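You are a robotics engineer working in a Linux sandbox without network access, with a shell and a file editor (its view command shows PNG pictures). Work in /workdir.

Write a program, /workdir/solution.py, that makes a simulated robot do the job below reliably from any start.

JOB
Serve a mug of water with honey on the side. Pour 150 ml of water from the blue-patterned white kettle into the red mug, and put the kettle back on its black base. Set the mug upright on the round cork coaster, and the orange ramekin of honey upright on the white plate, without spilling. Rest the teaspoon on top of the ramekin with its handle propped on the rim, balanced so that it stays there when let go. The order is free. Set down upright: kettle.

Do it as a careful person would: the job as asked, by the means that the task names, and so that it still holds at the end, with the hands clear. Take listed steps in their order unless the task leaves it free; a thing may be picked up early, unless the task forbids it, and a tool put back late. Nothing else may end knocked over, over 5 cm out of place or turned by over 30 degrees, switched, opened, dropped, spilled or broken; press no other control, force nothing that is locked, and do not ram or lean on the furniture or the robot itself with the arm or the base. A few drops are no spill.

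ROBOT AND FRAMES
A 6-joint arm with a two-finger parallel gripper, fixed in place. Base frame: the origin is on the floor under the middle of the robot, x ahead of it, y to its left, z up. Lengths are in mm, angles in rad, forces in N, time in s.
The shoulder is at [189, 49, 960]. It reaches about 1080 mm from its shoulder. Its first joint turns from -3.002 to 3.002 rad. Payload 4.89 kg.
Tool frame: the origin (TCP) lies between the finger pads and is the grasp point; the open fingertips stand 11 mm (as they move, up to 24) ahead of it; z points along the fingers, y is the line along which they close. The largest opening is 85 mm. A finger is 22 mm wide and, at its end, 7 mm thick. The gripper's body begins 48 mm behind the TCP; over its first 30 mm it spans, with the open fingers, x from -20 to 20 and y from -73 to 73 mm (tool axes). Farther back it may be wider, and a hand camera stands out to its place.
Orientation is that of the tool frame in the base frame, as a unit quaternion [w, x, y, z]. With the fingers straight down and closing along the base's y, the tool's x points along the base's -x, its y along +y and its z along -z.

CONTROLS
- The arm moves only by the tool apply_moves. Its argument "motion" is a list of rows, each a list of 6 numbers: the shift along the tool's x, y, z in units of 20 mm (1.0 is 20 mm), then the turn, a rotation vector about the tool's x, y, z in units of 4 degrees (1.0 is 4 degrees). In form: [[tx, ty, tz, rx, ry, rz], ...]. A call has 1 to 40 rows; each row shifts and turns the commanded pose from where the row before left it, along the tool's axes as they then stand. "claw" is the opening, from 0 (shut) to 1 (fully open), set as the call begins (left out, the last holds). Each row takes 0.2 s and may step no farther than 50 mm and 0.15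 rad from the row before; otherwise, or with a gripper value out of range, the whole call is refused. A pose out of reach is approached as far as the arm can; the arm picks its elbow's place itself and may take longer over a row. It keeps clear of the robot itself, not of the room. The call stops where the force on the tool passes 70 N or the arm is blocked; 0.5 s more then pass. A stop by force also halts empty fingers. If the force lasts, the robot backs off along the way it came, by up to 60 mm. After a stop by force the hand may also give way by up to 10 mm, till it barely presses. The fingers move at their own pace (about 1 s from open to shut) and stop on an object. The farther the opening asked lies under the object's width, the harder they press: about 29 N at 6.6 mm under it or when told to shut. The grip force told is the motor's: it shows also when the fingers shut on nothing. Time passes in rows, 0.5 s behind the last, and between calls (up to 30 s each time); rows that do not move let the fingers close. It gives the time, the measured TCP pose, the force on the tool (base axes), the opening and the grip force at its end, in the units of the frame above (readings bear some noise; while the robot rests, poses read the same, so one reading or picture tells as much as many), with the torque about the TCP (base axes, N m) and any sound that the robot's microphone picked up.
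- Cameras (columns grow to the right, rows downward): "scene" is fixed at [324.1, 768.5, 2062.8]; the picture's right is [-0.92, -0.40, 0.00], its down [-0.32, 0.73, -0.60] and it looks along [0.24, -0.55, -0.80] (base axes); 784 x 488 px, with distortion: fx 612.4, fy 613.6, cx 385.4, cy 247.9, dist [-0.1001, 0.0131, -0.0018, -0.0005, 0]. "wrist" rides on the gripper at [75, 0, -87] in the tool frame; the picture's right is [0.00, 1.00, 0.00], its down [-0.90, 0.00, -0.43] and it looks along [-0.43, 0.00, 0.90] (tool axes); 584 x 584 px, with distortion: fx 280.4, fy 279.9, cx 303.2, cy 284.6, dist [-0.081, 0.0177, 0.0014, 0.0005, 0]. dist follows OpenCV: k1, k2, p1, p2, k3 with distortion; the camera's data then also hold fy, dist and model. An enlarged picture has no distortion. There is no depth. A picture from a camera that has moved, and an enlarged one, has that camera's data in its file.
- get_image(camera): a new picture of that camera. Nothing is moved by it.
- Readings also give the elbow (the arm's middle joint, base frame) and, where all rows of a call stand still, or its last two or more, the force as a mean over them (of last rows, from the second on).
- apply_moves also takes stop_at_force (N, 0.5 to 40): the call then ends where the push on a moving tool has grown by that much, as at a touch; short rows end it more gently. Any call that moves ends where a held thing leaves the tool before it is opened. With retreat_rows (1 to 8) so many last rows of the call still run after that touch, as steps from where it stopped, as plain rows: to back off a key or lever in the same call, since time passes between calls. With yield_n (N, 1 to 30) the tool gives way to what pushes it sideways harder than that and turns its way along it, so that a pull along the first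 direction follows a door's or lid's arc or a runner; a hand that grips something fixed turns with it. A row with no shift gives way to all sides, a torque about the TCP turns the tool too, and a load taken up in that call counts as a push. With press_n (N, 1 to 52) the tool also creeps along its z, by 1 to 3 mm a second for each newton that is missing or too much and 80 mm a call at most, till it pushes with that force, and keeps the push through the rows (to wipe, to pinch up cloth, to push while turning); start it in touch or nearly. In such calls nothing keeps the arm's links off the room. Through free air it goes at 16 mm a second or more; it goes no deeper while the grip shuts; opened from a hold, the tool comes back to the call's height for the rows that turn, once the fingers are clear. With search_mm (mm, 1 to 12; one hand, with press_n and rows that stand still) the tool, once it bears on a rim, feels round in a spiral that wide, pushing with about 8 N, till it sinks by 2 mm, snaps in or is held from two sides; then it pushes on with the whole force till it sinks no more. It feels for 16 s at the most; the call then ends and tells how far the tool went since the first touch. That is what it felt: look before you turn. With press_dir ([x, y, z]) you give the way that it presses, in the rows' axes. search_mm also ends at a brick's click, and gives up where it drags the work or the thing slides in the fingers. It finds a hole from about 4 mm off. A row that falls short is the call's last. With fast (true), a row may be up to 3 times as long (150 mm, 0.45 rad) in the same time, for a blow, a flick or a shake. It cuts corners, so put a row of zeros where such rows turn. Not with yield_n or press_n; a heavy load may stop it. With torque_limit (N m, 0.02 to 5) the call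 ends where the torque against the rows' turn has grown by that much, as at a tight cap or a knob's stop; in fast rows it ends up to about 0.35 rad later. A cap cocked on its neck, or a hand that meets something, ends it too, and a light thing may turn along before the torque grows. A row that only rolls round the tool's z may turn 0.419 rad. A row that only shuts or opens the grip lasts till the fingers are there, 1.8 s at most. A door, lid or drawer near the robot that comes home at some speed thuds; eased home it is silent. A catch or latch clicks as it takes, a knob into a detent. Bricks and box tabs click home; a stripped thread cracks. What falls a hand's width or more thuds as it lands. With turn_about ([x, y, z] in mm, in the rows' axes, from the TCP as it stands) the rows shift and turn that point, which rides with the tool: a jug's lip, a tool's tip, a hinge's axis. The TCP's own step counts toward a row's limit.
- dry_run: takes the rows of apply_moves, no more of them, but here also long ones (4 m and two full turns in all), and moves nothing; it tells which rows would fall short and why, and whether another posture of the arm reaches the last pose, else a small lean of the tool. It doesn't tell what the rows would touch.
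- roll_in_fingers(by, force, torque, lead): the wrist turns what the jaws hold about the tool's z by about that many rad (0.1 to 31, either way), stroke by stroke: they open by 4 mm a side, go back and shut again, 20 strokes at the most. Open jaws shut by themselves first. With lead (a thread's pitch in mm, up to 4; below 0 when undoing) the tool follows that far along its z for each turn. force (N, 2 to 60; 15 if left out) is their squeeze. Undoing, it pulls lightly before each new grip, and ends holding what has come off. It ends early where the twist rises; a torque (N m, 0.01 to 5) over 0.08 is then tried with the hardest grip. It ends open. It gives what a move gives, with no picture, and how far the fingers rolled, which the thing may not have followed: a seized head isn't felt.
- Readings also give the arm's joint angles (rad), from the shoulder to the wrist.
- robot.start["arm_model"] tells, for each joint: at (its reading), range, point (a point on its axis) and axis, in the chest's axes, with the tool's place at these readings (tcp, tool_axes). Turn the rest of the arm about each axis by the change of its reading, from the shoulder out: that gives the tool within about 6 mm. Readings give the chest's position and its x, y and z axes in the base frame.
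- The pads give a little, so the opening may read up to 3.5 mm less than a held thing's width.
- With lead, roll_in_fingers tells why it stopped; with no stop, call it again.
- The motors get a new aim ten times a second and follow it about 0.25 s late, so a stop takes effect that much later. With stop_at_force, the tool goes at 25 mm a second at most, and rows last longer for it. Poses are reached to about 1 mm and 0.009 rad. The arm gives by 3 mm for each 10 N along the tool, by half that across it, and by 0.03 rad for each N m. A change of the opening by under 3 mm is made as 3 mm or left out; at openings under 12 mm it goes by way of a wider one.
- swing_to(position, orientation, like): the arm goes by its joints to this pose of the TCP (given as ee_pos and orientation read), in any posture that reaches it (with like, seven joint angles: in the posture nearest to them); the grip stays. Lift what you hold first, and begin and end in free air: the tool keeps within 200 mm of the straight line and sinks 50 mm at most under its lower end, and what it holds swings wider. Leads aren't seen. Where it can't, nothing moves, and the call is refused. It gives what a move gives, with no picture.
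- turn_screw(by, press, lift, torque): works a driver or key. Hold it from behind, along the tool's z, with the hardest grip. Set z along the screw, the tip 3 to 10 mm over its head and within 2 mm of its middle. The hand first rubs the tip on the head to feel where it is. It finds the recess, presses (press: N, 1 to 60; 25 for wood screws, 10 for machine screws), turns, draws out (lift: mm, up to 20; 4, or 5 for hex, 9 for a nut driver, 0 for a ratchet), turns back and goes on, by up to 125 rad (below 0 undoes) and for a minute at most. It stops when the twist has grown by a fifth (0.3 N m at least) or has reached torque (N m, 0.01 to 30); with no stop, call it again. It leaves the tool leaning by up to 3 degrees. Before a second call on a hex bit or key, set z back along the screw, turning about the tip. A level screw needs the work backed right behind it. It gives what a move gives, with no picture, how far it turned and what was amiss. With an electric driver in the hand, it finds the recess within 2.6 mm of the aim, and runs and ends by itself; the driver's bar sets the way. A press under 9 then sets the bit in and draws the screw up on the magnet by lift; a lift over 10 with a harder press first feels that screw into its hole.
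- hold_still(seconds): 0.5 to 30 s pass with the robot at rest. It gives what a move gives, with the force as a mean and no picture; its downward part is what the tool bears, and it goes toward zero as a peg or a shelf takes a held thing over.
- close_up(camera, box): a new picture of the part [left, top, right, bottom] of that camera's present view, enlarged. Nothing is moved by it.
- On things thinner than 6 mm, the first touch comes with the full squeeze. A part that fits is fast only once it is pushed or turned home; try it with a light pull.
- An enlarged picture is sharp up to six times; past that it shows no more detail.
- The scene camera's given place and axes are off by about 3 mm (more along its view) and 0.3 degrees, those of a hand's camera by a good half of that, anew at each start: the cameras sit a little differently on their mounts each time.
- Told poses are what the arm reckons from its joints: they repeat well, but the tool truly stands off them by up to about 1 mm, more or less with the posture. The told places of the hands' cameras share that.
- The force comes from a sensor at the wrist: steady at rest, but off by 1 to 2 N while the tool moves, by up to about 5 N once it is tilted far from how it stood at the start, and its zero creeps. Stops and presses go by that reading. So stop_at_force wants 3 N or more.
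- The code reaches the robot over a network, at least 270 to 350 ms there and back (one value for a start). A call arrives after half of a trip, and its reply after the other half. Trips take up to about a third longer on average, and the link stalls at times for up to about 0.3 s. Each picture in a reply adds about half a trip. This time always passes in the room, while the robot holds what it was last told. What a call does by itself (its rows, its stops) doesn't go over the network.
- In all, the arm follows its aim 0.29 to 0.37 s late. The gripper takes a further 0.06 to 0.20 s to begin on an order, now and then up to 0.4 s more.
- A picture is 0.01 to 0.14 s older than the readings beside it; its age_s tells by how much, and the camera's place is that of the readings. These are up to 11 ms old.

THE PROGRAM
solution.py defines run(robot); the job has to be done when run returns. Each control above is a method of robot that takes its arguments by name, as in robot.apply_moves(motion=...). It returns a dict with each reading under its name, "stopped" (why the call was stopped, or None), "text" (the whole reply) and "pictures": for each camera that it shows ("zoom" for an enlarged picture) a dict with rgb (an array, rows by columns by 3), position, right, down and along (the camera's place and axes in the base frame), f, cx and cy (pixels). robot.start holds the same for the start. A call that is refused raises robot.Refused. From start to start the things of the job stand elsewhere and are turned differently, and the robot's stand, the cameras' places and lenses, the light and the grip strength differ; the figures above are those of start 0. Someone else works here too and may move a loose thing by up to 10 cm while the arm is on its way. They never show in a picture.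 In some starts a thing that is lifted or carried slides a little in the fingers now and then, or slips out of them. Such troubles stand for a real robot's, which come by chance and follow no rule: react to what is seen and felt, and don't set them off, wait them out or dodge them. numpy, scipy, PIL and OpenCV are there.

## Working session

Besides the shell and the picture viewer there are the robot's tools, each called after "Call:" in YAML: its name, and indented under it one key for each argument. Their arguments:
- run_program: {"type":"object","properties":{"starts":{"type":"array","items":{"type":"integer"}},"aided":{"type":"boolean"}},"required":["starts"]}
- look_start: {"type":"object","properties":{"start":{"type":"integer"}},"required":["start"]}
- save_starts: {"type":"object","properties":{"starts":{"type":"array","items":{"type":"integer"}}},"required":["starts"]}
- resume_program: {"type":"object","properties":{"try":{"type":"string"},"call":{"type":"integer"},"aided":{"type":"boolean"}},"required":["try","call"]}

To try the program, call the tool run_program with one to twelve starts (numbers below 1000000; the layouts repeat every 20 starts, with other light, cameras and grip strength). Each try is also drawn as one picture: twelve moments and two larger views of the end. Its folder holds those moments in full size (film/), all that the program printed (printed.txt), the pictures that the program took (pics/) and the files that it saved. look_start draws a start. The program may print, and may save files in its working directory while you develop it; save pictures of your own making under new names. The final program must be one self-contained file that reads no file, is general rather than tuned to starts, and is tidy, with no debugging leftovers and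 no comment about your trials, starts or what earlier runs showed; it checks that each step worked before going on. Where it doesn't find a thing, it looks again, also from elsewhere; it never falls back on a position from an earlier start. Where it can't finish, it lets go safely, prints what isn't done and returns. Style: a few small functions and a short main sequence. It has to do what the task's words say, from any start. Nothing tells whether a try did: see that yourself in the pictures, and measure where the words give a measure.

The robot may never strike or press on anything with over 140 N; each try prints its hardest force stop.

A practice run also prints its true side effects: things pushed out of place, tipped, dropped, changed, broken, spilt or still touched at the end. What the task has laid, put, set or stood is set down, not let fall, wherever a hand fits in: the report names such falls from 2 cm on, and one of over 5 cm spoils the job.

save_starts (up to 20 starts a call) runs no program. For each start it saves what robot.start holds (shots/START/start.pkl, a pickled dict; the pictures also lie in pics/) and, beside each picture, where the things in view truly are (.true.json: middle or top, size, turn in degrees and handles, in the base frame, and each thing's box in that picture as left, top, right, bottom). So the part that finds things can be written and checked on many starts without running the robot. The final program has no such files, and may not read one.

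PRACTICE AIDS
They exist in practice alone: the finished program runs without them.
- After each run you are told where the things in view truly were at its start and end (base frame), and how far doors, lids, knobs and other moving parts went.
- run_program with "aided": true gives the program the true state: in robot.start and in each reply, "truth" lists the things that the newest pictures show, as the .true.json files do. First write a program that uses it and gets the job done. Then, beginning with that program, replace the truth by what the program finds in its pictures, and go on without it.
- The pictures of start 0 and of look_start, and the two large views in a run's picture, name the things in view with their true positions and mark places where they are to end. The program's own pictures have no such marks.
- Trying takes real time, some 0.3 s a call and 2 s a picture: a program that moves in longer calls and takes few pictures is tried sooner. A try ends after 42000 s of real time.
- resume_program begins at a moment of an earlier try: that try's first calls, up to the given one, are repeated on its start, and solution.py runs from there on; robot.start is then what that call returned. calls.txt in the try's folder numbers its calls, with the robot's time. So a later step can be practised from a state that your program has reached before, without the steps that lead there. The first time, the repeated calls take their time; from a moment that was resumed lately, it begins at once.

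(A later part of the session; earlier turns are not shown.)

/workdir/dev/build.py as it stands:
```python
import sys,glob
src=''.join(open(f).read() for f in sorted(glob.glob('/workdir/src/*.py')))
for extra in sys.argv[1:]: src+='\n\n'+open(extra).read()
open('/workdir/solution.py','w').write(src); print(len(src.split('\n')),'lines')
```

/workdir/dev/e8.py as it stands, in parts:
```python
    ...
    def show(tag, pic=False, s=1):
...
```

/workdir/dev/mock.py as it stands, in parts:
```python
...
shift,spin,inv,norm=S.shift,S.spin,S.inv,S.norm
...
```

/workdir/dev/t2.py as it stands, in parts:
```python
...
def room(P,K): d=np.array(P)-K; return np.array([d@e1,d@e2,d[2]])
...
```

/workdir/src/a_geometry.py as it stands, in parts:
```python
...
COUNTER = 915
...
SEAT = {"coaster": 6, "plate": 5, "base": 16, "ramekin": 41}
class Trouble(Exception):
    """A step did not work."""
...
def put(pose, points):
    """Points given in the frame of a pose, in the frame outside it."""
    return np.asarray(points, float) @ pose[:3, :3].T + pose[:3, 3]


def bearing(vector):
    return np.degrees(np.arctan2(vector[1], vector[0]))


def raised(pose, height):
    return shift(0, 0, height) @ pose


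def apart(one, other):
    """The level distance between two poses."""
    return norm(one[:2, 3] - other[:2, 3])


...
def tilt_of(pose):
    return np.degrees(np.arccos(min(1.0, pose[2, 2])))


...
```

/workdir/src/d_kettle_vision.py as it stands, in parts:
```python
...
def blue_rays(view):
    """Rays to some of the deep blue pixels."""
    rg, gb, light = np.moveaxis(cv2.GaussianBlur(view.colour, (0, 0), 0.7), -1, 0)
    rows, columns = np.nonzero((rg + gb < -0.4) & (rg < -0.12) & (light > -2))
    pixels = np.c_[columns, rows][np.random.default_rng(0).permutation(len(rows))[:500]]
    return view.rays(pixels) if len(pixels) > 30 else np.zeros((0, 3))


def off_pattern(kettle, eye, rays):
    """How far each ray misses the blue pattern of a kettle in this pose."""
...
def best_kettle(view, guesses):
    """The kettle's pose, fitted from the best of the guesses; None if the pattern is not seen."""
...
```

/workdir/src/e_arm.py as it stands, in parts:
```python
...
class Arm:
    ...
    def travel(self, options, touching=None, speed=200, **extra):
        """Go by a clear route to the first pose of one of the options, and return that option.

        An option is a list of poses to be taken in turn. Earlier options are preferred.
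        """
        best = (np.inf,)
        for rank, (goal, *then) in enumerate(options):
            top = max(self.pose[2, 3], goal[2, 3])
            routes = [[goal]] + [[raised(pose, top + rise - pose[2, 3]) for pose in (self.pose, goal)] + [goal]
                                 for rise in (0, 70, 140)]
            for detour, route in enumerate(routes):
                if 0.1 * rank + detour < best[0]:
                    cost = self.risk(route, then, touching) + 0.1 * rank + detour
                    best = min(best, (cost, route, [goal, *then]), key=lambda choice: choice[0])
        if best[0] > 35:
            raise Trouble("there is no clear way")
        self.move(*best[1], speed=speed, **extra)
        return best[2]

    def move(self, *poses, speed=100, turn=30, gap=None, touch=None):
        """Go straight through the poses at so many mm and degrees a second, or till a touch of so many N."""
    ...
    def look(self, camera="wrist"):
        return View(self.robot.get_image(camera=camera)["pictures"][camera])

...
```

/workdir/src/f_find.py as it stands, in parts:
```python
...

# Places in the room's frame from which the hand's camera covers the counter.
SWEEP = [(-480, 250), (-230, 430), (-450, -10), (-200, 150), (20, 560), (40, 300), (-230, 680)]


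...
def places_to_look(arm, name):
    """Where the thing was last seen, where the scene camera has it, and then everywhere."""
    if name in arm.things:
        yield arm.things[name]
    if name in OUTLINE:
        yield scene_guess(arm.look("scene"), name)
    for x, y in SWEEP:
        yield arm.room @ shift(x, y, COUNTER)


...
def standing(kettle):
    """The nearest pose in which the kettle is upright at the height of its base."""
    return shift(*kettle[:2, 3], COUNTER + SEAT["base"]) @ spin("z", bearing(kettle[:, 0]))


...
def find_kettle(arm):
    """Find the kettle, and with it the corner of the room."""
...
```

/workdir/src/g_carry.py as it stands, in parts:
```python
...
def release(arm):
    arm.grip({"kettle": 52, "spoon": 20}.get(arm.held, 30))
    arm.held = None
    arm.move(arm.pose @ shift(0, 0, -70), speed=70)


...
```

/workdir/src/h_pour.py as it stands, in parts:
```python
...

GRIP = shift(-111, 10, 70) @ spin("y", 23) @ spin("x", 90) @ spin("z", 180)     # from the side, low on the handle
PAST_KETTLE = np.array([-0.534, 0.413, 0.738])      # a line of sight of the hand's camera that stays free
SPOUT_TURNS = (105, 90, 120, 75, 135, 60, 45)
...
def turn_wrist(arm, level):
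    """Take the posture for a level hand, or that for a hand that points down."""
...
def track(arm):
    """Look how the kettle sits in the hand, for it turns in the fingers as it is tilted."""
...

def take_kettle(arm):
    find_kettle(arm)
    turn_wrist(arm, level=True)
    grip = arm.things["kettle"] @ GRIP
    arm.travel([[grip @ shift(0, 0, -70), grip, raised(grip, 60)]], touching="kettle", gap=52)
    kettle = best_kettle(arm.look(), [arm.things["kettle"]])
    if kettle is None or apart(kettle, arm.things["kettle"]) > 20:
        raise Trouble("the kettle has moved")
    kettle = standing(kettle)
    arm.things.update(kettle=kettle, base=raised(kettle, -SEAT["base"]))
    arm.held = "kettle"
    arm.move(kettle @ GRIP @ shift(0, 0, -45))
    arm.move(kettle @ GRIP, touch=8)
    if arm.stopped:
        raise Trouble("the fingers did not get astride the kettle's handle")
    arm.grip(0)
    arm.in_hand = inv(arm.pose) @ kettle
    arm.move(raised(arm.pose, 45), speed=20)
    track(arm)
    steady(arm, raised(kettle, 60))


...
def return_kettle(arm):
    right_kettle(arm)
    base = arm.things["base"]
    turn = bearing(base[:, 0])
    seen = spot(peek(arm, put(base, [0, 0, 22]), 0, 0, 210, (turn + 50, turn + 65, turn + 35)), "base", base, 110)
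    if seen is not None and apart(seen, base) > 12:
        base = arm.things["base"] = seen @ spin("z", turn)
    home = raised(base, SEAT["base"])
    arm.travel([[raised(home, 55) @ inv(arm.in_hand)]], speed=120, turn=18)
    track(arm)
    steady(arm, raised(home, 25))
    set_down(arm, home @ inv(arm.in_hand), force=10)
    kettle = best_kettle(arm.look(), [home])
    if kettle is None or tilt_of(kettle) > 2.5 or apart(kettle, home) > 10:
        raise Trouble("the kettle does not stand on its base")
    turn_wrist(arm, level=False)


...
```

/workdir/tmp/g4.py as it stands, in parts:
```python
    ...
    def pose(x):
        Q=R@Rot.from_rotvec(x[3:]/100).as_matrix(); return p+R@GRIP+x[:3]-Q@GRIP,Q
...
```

```bash
cd /workdir && python3 - <<'EOF'
def sub(f,a,b):
    s=open('src/'+f).read(); assert a in s,(f,a); open('src/'+f,'w').write(s.replace(a,b))
sub('e_arm.py','''            top = max(self.pose[2, 3], goal[2, 3])
            routes = [[goal]] + [[raised(pose, top + rise - pose[2, 3]) for pose in (self.pose, goal)] + [goal]
                                 for rise in (0, 70, 140)]
''','''            low, high = sorted((self.pose[2, 3], goal[2, 3]))
            routes = [[goal]] + [[raised(pose, z - pose[2, 3]) for pose in (self.pose, goal)] + [goal]
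                                 for z in (high, low, high + 70, high + 140)]
''')
sub('f_find.py','''# Places in the room's frame from which the hand's camera covers the counter.
SWEEP = [(-480, 250), (-230, 430), (-450, -10), (-200, 150), (20, 560), (40, 300), (-230, 680)]
''','''# Places, from the kettle's corner, over which the hand's camera covers the counter.
SWEEP = [(-520, -150), (-520, 110), (-280, 110), (-280, -150), (-560, -400), (-520, 370), (-280, 370)]
''')
sub('f_find.py',"yield arm.room @ shift(x, y, COUNTER)","yield shift(*arm.room[:2, 3] + (x, y), COUNTER)")
sub('g_carry.py','''RIM = {''','''# How wide the fingers open for each thing, and how far they draw back to be clear of it.
OPEN = {"mug": (30, 55), "ramekin": (30, 45), "spoon": (20, 45), "kettle": (45, 70)}
RIM = {''')
sub('g_carry.py','''    arm.grip({"kettle": 52, "spoon": 20}.get(arm.held, 30))
    arm.held = None
    arm.move(arm.pose @ shift(0, 0, -70), speed=70)
''','''    gap, back = OPEN[arm.held]
    arm.grip(gap)
    arm.held = None
    arm.move(arm.pose @ shift(0, 0, -back), speed=70)
''')
sub('h_pour.py','''GRIP = shift(-111, 10, 70) @ spin("y", 23) @ spin("x", 90) @ spin("z", 180)     # from the side, low on the handle
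''','')
sub('h_pour.py','''def take_kettle(arm):
    find_kettle(arm)
    turn_wrist(arm, level=True)
    grip = arm.things["kettle"] @ GRIP
    arm.travel([[grip @ shift(0, 0, -70), grip, raised(grip, 60)]], touching="kettle", gap=52)
    kettle = best_kettle(arm.look(), [arm.things["kettle"]])
    if kettle is None or apart(kettle, arm.things["kettle"]) > 20:
        raise Trouble("the kettle has moved")
    kettle = standing(kettle)
    arm.things.update(kettle=kettle, base=raised(kettle, -SEAT["base"]))
    arm.held = "kettle"
    arm.move(kettle @ GRIP @ shift(0, 0, -45))
    arm.move(kettle @ GRIP, touch=8)
''','''def handle_grips(kettle):
    """Level poses of the hand, low on the handle with one finger through it; askew ones need less reach."""
    for askew in (0, 5, 10, 15):
        yield kettle @ shift(-113.5, 0, 71.5) @ spin("z", askew) @ spin("y", 28) @ spin("x", 90) @ spin("z", 180) \\
            @ shift(0, 0, -10)


def take_kettle(arm):
    find_kettle(arm)
    turn_wrist(arm, level=True)
    before = arm.things["kettle"]
    _, grip, _ = arm.travel(([grip @ shift(0, 0, -70), grip, raised(grip, 60)] for grip in handle_grips(before)),
                            touching="kettle", gap=OPEN["kettle"][0])
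    kettle = best_kettle(arm.look(), [before])
    if kettle is None or apart(kettle, before) > 25:
        raise Trouble("the kettle has moved")
    kettle = standing(kettle)
    grip = kettle @ inv(before) @ grip
    arm.things.update(kettle=kettle, base=raised(kettle, -SEAT["base"]))
    arm.held = "kettle"
    arm.move(grip @ shift(0, 0, -45))
    arm.move(grip, touch=8)
''')
sub('h_pour.py','''    home = raised(base, SEAT["base"])
    arm.travel([[raised(home, 55) @ inv(arm.in_hand)]], speed=120, turn=18)
    track(arm)
''','''    homes = [raised(base, SEAT["base"]) @ spin("z", askew) for askew in (0, 8, 16, 24)]
    _, down = arm.travel(([raised(home, 55) @ inv(arm.in_hand), home @ inv(arm.in_hand)] for home in homes),
                         speed=120, turn=18)
    home = down @ arm.in_hand
    track(arm)
''')
EOF
timeout 550 python3 dev/mock.py slip | grep -v '^Done'
```

```text
0 time 286 calls 126 pics 53 ml 146 plan 1s 
1 time 289 calls 125 pics 52 ml 146 plan 2s 
2 time 271 calls 115 pics 50 ml 146 plan 2s 
3 time 285 calls 126 pics 53 ml 146 plan 2s 
4 time 287 calls 126 pics 53 ml 146 plan 2s 
5 time 281 calls 125 pics 52 ml 146 plan 2s 
6 time 284 calls 126 pics 53 ml 146 plan 2s 
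7 time 286 calls 126 pics 53 ml 146 plan 2s 
8 time 264 calls 114 pics 49 ml 146 plan 2s <lambda>:None[r0,1,8]
9 time 291 calls 126 pics 53 ml 146 plan 2s <lambda>:None[r0,1,9]
10 time 298 calls 129 pics 56 ml 146 plan 3s 
11 time 289 calls 126 pics 53 ml 146 plan 3s look_at:ramekin[r12,3,3]
12 time 293 calls 126 pics 53 ml 146 plan 4s 
13 time 289 calls 126 pics 53 ml 146 plan 2s 
14 time 288 calls 125 pics 52 ml 147 plan 4s 
15 time 288 calls 126 pics 53 ml 147 plan 3s 
16 time 285 calls 125 pics 52 ml 146 plan 3s 
17 time 287 calls 126 pics 53 ml 146 plan 3s 
18 time 288 calls 126 pics 53 ml 146 plan 3s 
19 time 279 calls 126 pics 53 ml 147 plan 2s 
```

```bash
cd /workdir && cat > dev/log.py <<'EOF'
# ======== development wrapper ========
import pickle as _pk, sys as _sys, traceback as _tb
np.set_printoptions(suppress=True, precision=1, linewidth=220)
_L = {"calls": [], "t": 0.0, "truth": {}, "states": {}, "views": [], "arm": None}
_NAME = {'mug': 'mug', 'ramekin': 'ramekin', 'coaster': 'cork coaster', 'plate': 'side plate', 'spoon': 'teaspoon', 'kettle': 'ceramic kettle'}
def _p(*a): print("%3d %5.1f" % (len(_L["calls"]), _L["t"]), *a)
def _truth(r):
    t = r.get("truth")
    if t is not None and r.get("pictures"):
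        t = t["things"] if isinstance(t, dict) else t
        _L["truth"] = {x["name"]: x for x in t}
class _Robot:
    def __init__(s, robot): s.r = robot; s.start = robot.start; s.Refused = robot.Refused; _truth(s.start)
    def __getattr__(s, name):
        def call(**kw):
            a = _L["arm"]
            if a is not None: _L["states"][len(_L["calls"])] = {k: (dict(v) if k == "things" else v) for k, v in a.__dict__.items() if k != "robot"}
            r = getattr(s.r, name)(**kw); _L["t"] = r.get("time", _L["t"]); _truth(r)
            _L["calls"].append((name, kw, {k: ({c: {x: y for x, y in p.items() if x != "rgb"} for c, p in v.items()} if k == "pictures" else v) for k, v in r.items()}))
            snd = [l for l in r["text"].split("\n") if "sound" in l or "hear" in l]
            if r.get("stopped") or snd or "stop_at_force" in kw or kw.get("claw") == 0:
                _p("   ", name, "STOP" if r.get("stopped") else "", str(r.get("stopped"))[:150], r.get("ee_pos"), "F", r.get("force"), "gap", r.get("finger_gap"), r.get("finger_force"), snd)
            return r
        return call
def _tr(name, pose):
    t = _L["truth"].get(_NAME.get(name))
    if t is None or pose is None: return "" if t is None else "truth %s" % t["centre"]
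    if name == "kettle": return "err c %s h %s tilt %s" % (put(pose, [-6.5, 0, 89]) - t["centre"], put(pose, [-125.6, 0, 115]) - t["handles"][0], t["tilt"])
    c = np.array(t["centre"], float); c[2] = t["foot_top_z"][0]; yaw = t["yaw"] + 90 * (name == "spoon")
    if name == "mug": c[:2] -= 19.5 * np.array([np.cos(np.radians(yaw)), np.sin(np.radians(yaw))])
    return "err %s" % (pose[:3, 3] - c) + (" dyaw %.1f" % ((bearing(pose[:, 0]) - yaw + 180) % 360 - 180) if name in ("mug", "spoon") else "") + " tilt %s" % t["tilt"]
def _wrap(name, show, owner=None):
    f = getattr(owner, name) if owner else globals()[name]
    def g(*a, **k):
        out = f(*a, **k); show(out, *a, **k); return out
    setattr(owner, name, g) if owner else globals().__setitem__(name, g)
def _enter(name):
    f = globals()[name]
    def g(*a, **k):
        _p("==", name, [x if isinstance(x, str) else round(float(x), 1) for x in a[1:] if isinstance(x, (str, float, int))]); return f(*a, **k)
    globals()[name] = g
_wrap("best_circle", lambda o, *a: _L.__setitem__("score", o[1])); _wrap("best_spoon", lambda o, *a: _L.__setitem__("score", o[1]))
def _spot(o, view, name, near, reach):
    _L["views"].append((len(_L["calls"]), name, near, reach, view.grey, o, _L["score"]))
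    _p("spot", name, reach, "score %.2f" % _L["score"], None if o is None else o[:3, 3], _tr(name, o))
_wrap("spot", _spot)
def _kettle(o, view, guesses):
    a = _L["arm"]
    if o is None: return _p("kettle None", len(blue_rays(view)))
    h = inv(o) @ a.pose; rays = blue_rays(view)
    _p("kettle", o[:3, 3], "tilt %.1f beta %.1f" % (tilt_of(o), bearing(o[:, 1]) - 90), "tcp", h[:3, 3], "phi %.1f psi %.1f lean %.1f" % (np.degrees(np.arctan2(h[2, 0], -h[2, 1])), bearing(h[:, 2]) + 90, -np.degrees(np.arcsin(h[2, 2]))),
       "gap", _L["gap"], "share %.2f" % np.mean(off_pattern(o, view.eye, rays) < 3.5), _tr("kettle", o))
_wrap("best_kettle", _kettle)
_wrap("note", lambda o, a, r: _L.update(gap=r["finger_gap"], arm=a if hasattr(a, "in_hand") else _L["arm"]), Arm)
_wrap("water_in", lambda o, v, m: _p("WATER %.1f" % o, "view %.1f" % np.degrees(np.arcsin((v.eye[2] - m[2, 3] - 93) / norm(v.eye - put(m, [0, 0, 93]))))))
_wrap("weigh", lambda o, a, s: _p("      load %.1f" % o[0]), Arm)
_wrap("let_run", lambda o, a, n: _p("run %.1f of %.1f" % (o, n)))
_wrap("spot_kettle", lambda o, a: _p("spot_kettle", None if o is None else (o[:3, 3], round(bearing(o[:, 0]), 1))))
_wrap("lies_on", lambda o, a, n, s: _p("lies_on", n, s, o))
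for _n in ("serve", "pick_up", "carry_to", "set_down", "bring_mug", "take_kettle", "measure", "pour", "right_kettle", "return_kettle"): _enter(_n)
_run = run
def run(robot):
    try: globals().get("_main", _run)(_Robot(robot))
    except Exception: print(_tb.format_exc())
    _L.pop("arm"); _pk.dump(_L, open("log.pkl", "wb"))
EOF
python3 dev/build.py dev/log.py && python3 -c "import solution"
```

```text
1017 lines
```

Call:
run_program:
  starts: [0]
  aided: true

```text
start 0: the program ran to its end; ended at 136 s after 82 calls; force stops 0; side effects: kettle tipped; spilled 342 ml or g; teaspoon lies in ramekin, not on its rim; kettle is still touched; something was spilt; picture: runs/010_start0/film.png
truly, at the start (base frame, mm): ceramic kettle middle [1028.0, -40.0, 1020.0], turned -143.0 degrees; mug middle [597.0, 351.0, 962.0], turned 81.0 degrees; cork coaster middle [509.0, 55.0, 918.0], turned 27.0 degrees; ramekin middle [555.0, -141.0, 936.0], turned -142.0 degrees; side plate middle [594.0, -349.0, 927.0], turned 59.0 degrees; teaspoon middle [453.0, -101.0, 919.0], turned 147.0 degrees; faucet spout middle [358.0, -722.0, 1248.0], turned to 0.0 degrees (shut -35.0, open 70.0)
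truly, at the end (base frame, mm): ceramic kettle middle [1049.0, -107.0, 1056.0], turned -173.0 degrees; mug middle [706.0, 313.0, 962.0], turned 75.0 degrees; ramekin middle [597.0, -348.0, 941.0], turned -162.0 degrees; side plate middle [594.0, -349.0, 927.0], turned 59.0 degrees; teaspoon middle [453.0, -101.0, 919.0], turned 147.0 degrees; kettle lid middle [1028.0, -176.0, 998.0], turned to 0.0 degrees (shut 0.0, open 82.0); kettle switch middle [1055.0, 15.0, 1011.0], turned to -0.0 degrees (shut 0.0, open 14.0); kettle base middle [1034.0, -35.0, 926.0], turned -143.0 degrees; kettle base cord middle [1078.0, 149.0, 952.0]; kettle base plug middle [1089.0, 212.0, 1100.0], turned -45.0 degrees; sink light switch middle [869.0, -475.0, 1107.0], turned to 40.0 degrees (shut 0.0, open 40.0)
truly, parts that move: faucet spout turns from -35 (shut) to 70 (open) degrees: 0 at the start, 0 to 0 on the way, 0 at the end; kettle lid turns from 0 (shut) to 82 (open) degrees: -0 at the start, -0 to -0 on the way, 0 at the end; sink light switch turns from 0 (shut) to 40 (open) degrees: 40 at the start, 40 to 40 on the way, 40 at the end; kettle switch turns from 0 (shut) to 14 (open) degrees: -0 at the start, -0 to -0 on the way, -0 at the end
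 psi -29.6 lean -18.2 gap 16.3 share 1.00 err c [-148.    78.1  -19.7] h [-96.8  32.4  12.1] tilt 127
Trouble: there is no clear way
 74 122.2 == return_kettle []
 74 122.2 == right_kettle []
 75 122.2 kettle [854.2 -29.1 960.3] tilt 34.9 beta 36.6 tcp [-53.7 -77.1 206.9] phi -39.2 psi -29.6 lean -18.2 gap 16.3 share 1.00 err c [-148.    78.1  -19.7] h [-96.8  32.4  12.1] tilt 127
Trouble: there is no clear way
 75 122.2 == return_kettle []
 75 122.2 == right_kettle []
 76 122.2 kettle [854.2 -29.1 960.3] tilt 34.9 beta 36.6 tcp [-53.7 -77.1 206.9] phi -39.2 psi -29.6 lean -18.2 gap 16.3 share 1.00 err c [-148.    78.1  -19.7] h [-96.8  32.4  12.1] tilt 127
Trouble: there is no clear way
 76 122.2 == return_kettle []
 76 122.2 == right_kettle []
 77 122.2 kettle [854.2 -29.1 960.3] tilt 34.9 beta 36.6 tcp [-53.7 -77.1 206.9] phi -39.2 psi -29.6 lean -18.2 gap 16.3 share 1.00 err c [-148.    78.1  -19.7] h [-96.8  32.4  12.1] tilt 127
Trouble: there is no clear way
 77 122.2 == return_kettle []
 77 122.2 == right_kettle []
 78 122.2 kettle [854.2 -29.1 960.3] tilt 34.9 beta 36.6 tcp [-53.7 -77.1 206.9] phi -39.2 psi -29.6 lean -18.2 gap 16.3 share 1.00 err c [-148.    78.1  -19.7] h [-96.8  32.4  12.1] tilt 127
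Trouble: there is no clear way
 78 122.2 == return_kettle []
 78 122.2 == right_kettle []
 79 122.2 kettle [854.2 -29.1 960.3] tilt 34.9 beta 36.6 tcp [-53.7 -77.1 206.9] phi -39.2 psi -29.6 lean -18.2 gap 16.3 share 1.00 err c [-148.    78.1  -19.7] h [-96.8  32.4  12.1] tilt 127
Trouble: there is no clear way
 79 122.2 == return_kettle []
 79 122.2 == right_kettle []
 80 122.2 kettle [854.2 -29.1 960.3] tilt 34.9 beta 36.6 tcp [-53.7 -77.1 206.9] phi -39.2 psi -29.6 lean -18.2 gap 16.3 share 1.00 err c [-148.    78.1  -19.7] h [-96.8  32.4  12.1] tilt 127
Trouble: there is no clear way
 80 122.2 == return_kettle []
 80 122.2 == right_kettle []
 81 122.2 kettle [854.2 -29.1 960.3] tilt 34.9 beta 36.6 tcp [-53.7 -77.1 206.9] phi -39.2 psi -29.6 lean -18.2 gap 16.3 share 1.00 err c [-148.    78.1  -19.7] h [-96.8  32.4  12.1] tilt 127
Trouble: there is no clear way
 81 122.2 == return_kettle []
 81 122.2 == right_kettle []
 82 122.2 kettle [854.2 -29.1 960.3] tilt 34.9 beta 36.6 tcp [-53.7 -77.1 206.9] phi -39.2 psi -29.6 lean -18.2 gap 16.3 share 1.00 err c [-148.    78.1  -19.7] h [-96.8  32.4  12.1] tilt 127
Trouble: there is no clear way
Not done: water in the mug, kettle on its base; mug on the coaster; ramekin on the plate; spoon on the ramekin
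```

```bash
cd /workdir && head -90 runs/010_start0/printed.txt | cut -c1-260
```

```text
  3   3.8 kettle [1032.5  -35.2  931.5] tilt 0.1 beta 0.3 tcp [-471.8  -12.   199.5] phi -90.0 psi 89.5 lean 30.3 gap 30.7 share 0.98 err c [-2.1  4.6  0.5] h [-27.3  74.9   0.4] tilt 0
  3   3.8 spot_kettle (array([1032.5,  -35.2,  931. ]), np.float64(36.3))
  5   9.4 spot mug 140 score 1.00 [593.  332.1 915. ] err [-0.9  0.4  0. ] dyaw -3.5 tilt 0
  5   9.4 == serve ['ramekin', 'plate']
  7  14.9 spot plate 140 score 1.00 [ 594. -348.  915.] err [0. 1. 0.] tilt 0
  7  14.9 == pick_up ['ramekin']
  9  18.4 spot ramekin 140 score 1.00 [ 554.1 -139.7  915. ] err [-0.9  1.3  0. ] tilt 0
 11  20.8 spot ramekin 6 score 0.91 [ 553.4 -138.4  915. ] err [-1.6  2.6  0. ] tilt 0
 13  25.0     apply_moves  None [565.0, -97.9, 966.3] F [0.6, 0.0, 0.5] gap 30.7 0.1 []
 14  27.4     apply_moves  None [565.3, -98.3, 967.0] F [0.3, -1.8, 3.0] gap 7.0 29.0 []
 15  29.4 == carry_to ['plate']
 17  33.0 spot plate 10 score 0.43 [ 594.2 -348.6  915. ] err [0.2 0.4 0. ] tilt 0
 18  35.4 == set_down []
 19  39.0     apply_moves STOP stopped in row 14: the force on the tool changed by as much as was asked; the commanded pose now lies on the row's line, as far along as the tool got [618.6, -314.0, 972.2] F [0.5, -0.2, 0.4] gap 7.0 29.2 []
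 23  44.9 spot plate 12 score 0.99 [ 593.4 -348.2  915. ] err [-0.6  0.8  0. ] tilt 0
 23  44.9 spot ramekin 25 score 1.00 [ 596.1 -347.   920. ] err [-0.9  1.   0. ] tilt 0
 23  44.9 lies_on ramekin plate True
 23  44.9 == bring_mug []
 25  48.9 spot coaster 140 score 0.98 [507.5  55.6 915. ] err [-1.5  0.6  0. ] tilt 0
 27  52.1 spot mug 140 score 1.00 [593.2 332.2 915. ] err [-0.7  0.5  0. ] dyaw 0.9 tilt 0
 27  52.1 == pick_up ['mug']
 29  53.9 spot mug 140 score 1.00 [593.  332.2 915. ] err [-1.   0.5  0. ] dyaw 2.7 tilt 0
 31  56.4 spot mug 6 score 0.90 [592.5 332.5 915. ] err [-1.5  0.8  0. ] dyaw -1.0 tilt 0
 33  60.6     apply_moves  None [612.5, 300.2, 1003.9] F [-0.1, -0.2, 0.2] gap 29.6 0.0 []
 34  63.0     apply_moves  None [612.6, 300.4, 1004.3] F [0.8, 0.8, 1.2] gap 5.5 27.9 []
 36  66.8 == set_down []
 37  70.7     apply_moves STOP stopped in row 15: the force on the tool changed by as much as was asked; the commanded pose now lies on the row's line, as far along as the tool got [715.8, 262.6, 1005.3] F [-0.1, 0.1, -2.4] gap 5.5 28.4 []
 41  76.5 spot mug 140 score 1.00 [700.  295.5 915. ] err [-0.9  1.3  0. ] dyaw -4.1 tilt 0
 41  76.5 == take_kettle []
 44  80.3 kettle [ 613.7  -48.8 1143.6] tilt 76.8 beta 4.1 tcp [-24.4   2.8  48.8] phi 79.1 psi -82.3 lean 72.7 gap 30.0 share 1.00 err c [-502.2  -14.7  137.6] h [-460.5   49.4    1.7] tilt 0
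 44  80.3 spot_kettle None
 47  84.9 kettle [1035.2  -35.7  931.3] tilt 0.6 beta 0.8 tcp [-469.7  191.2  204.1] phi -89.7 psi 69.1 lean 30.6 gap 30.0 share 0.98 err c [-0.2  4.6  0.3] h [-25.6  74.1  -0.9] tilt 0
 47  84.9 spot_kettle (array([1035.2,  -35.7,  931. ]), np.float64(36.8))
 51  98.0 kettle [1033.3  -36.6  931.1] tilt 0.6 beta 36.7 tcp [-121.1   79.4   70.8] phi 28.5 psi 4.8 lean 0.7 gap 44.8 share 0.98 err c [-0.8 -0.4  0. ] h [-2.5 -0.5 -0.8] tilt 0
 53 102.8     apply_moves  None [935.8, -97.4, 1002.6] F [2.0, 1.7, -0.4] gap 44.8 0.1 []
 54 105.0     apply_moves  None [935.9, -97.6, 1002.8] F [1.9, 1.3, -0.3] gap 31.4 28.7 []
 56 109.3 kettle [1022.9  -34.7  972.2] tilt 1.9 beta 42.4 tcp [-110.5   11.4   73.3] phi 26.5 psi -0.6 lean 0.7 gap 34.4 share 0.96 err c [-1.1  0.7  1.3] h [-1.8 -1.7 -1.4] tilt 3
 58 111.4 kettle [1037.6  -44.7  988.5] tilt 2.0 beta 30.6 tcp [-111.8   11.1   73. ] phi 25.6 psi 5.8 lean -0.9 gap 34.8 share 0.98 err c [-0.4  0.3  0.5] h [-1.1 -1.9 -1.6] tilt 3
 60 114.4 kettle [1015.1  -21.4  988.9] tilt 3.7 beta 51.4 tcp [-108.5   11.8   72.8] phi 24.0 psi -8.8 lean 1.9 gap 35.9 share 0.98 err c [-3.4  2.1  0.9] h [-1.3 -2.1 -1.6] tilt 4
 62 117.9 kettle [733.6 -21.  991.3] tilt 66.8 beta 25.7 tcp [-54.4 -76.6 207.1] phi -39.3 psi -29.7 lean -18.3 gap 20.0 share 0.99 err c [-232.6  102.4  -35.1] h [-119.7   46.8   30. ] tilt 55
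Trouble: the arm fell short: None
 63 122.2 == return_kettle []
 63 122.2 == right_kettle []
 64 122.2 kettle [854.2 -29.1 960.3] tilt 34.9 beta 36.6 tcp [-53.7 -77.1 206.9] phi -39.2 psi -29.6 lean -18.2 gap 16.3 share 1.00 err c [-148.    78.1  -19.7] h [-96.8  32.4  12.1] tilt 127
Trouble: there is no clear way
 64 122.2 == return_kettle []
 64 122.2 == right_kettle []
 65 122.2 kettle [854.2 -29.1 960.3] tilt 34.8 beta 36.6 tcp [-53.6 -77.2 206.9] phi -39.2 psi -29.5 lean -18.2 gap 16.3 share 1.00 err c [-148.1   78.1  -19.6] h [-96.9  32.4  12.2] tilt 127
Trouble: there is no clear way
 65 122.2 == return_kettle []
 65 122.2 == right_kettle []
 66 122.2 kettle [854.2 -29.1 960.3] tilt 34.8 beta 36.6 tcp [-53.6 -77.2 206.9] phi -39.2 psi -29.5 lean -18.2 gap 16.3 share 1.00 err c [-148.1   78.1  -19.6] h [-96.9  32.4  12.2] tilt 127
Trouble: there is no clear way
 66 122.2 == return_kettle []
 66 122.2 == right_kettle []
 67 122.2 kettle [854.2 -29.1 960.3] tilt 34.9 beta 36.6 tcp [-53.7 -77.1 206.9] phi -39.2 psi -29.6 lean -18.2 gap 16.3 share 1.00 err c [-148.    78.1  -19.7] h [-96.8  32.4  12.1] tilt 127
Trouble: there is no clear way
 67 122.2 == return_kettle []
 67 122.2 == right_kettle []
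 68 122.2 kettle [854.2 -29.1 960.3] tilt 34.9 beta 36.6 tcp [-53.7 -77.1 206.9] phi -39.2 psi -29.6 lean -18.2 gap 16.3 share 1.00 err c [-148.    78.1  -19.7] h [-96.8  32.4  12.1] tilt 127
Trouble: there is no clear way
 68 122.2 == return_kettle []
 68 122.2 == right_kettle []
 69 122.2 kettle [854.2 -29.1 960.3] tilt 34.9 beta 36.6 tcp [-53.7 -77.1 206.9] phi -39.2 psi -29.6 lean -18.2 gap 16.3 share 1.00 err c [-148.    78.1  -19.7] h [-96.8  32.4  12.1] tilt 127
Trouble: there is no clear way
 69 122.2 == return_kettle []
 69 122.2 == right_kettle []
 70 122.2 kettle [854.2 -29.1 960.3] tilt 34.9 beta 36.6 tcp [-53.7 -77.1 206.9] phi -39.2 psi -29.6 lean -18.2 gap 16.3 share 1.00 err c [-148.    78.1  -19.7] h [-96.8  32.4  12.1] tilt 127
Trouble: there is no clear way
 70 122.2 == return_kettle []
 70 122.2 == right_kettle []
 71 122.2 kettle [854.2 -29.1 960.3] tilt 34.9 beta 36.6 tcp [-53.7 -77.1 206.9] phi -39.2 psi -29.6 lean -18.2 gap 16.3 share 1.00 err c [-148.    78.1  -19.7] h [-96.8  32.4  12.1] tilt 127
Trouble: there is no clear way
 71 122.2 == return_kettle []
 71 122.2 == right_kettle []
 72 122.2 kettle [854.2 -29.1 960.3] tilt 34.9 beta 36.6 tcp [-53.7 -77.1 206.9] phi -39.2 psi -29.6 lean -18.2 gap 16.3 share 1.00 err c [-148.    78.1  -19.7] h [-96.8  32.4  12.1] tilt 127
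Trouble: there is no clear way
 72 122.2 == return_kettle []
 72 122.2 == right_kettle []
 73 122.2 kettle [854.2 -29.1 960.3] tilt 34.9 beta 36.6 tcp [-53.7 -77.1 206.9] phi -39.2 psi -29.6 lean -18.2 gap 16.3 share 1.00 err c [-148.    78.1  -19.7] h [-96.8  32.4  12.1] tilt 127
Trouble: there is no clear way
 73 122.2 == return_kettle []
 73 122.2 == right_kettle []
 74 122.2 kettle [854.2 -29.1 960.3] tilt 34.9 beta 36.6 tcp [-53.7 -77.1 206.9] phi -39.2 psi -29.6 lean -18.2 gap 16.3 share 1.00 err c [-148.    78.1  -19.7] h [-96.8  32.4  12.1] tilt 127
Trouble: there is no clear way
 74 122.2 == return_kettle []
 74 122.2 == right_kettle []
 75 122.2 kettle [854.2 -29.1 960.3] tilt 34.9 beta 36.6 tcp [-53.7 -77.1 206.9] phi -39.2 psi -29.6 lean -18.2 gap 16.3 share 1.00 err c [-148.    78.1  -19.7] h [-96.8  32.4  12.1] tilt 127
Trouble: there is no clear way
 75 122.2 == return_kettle []
```

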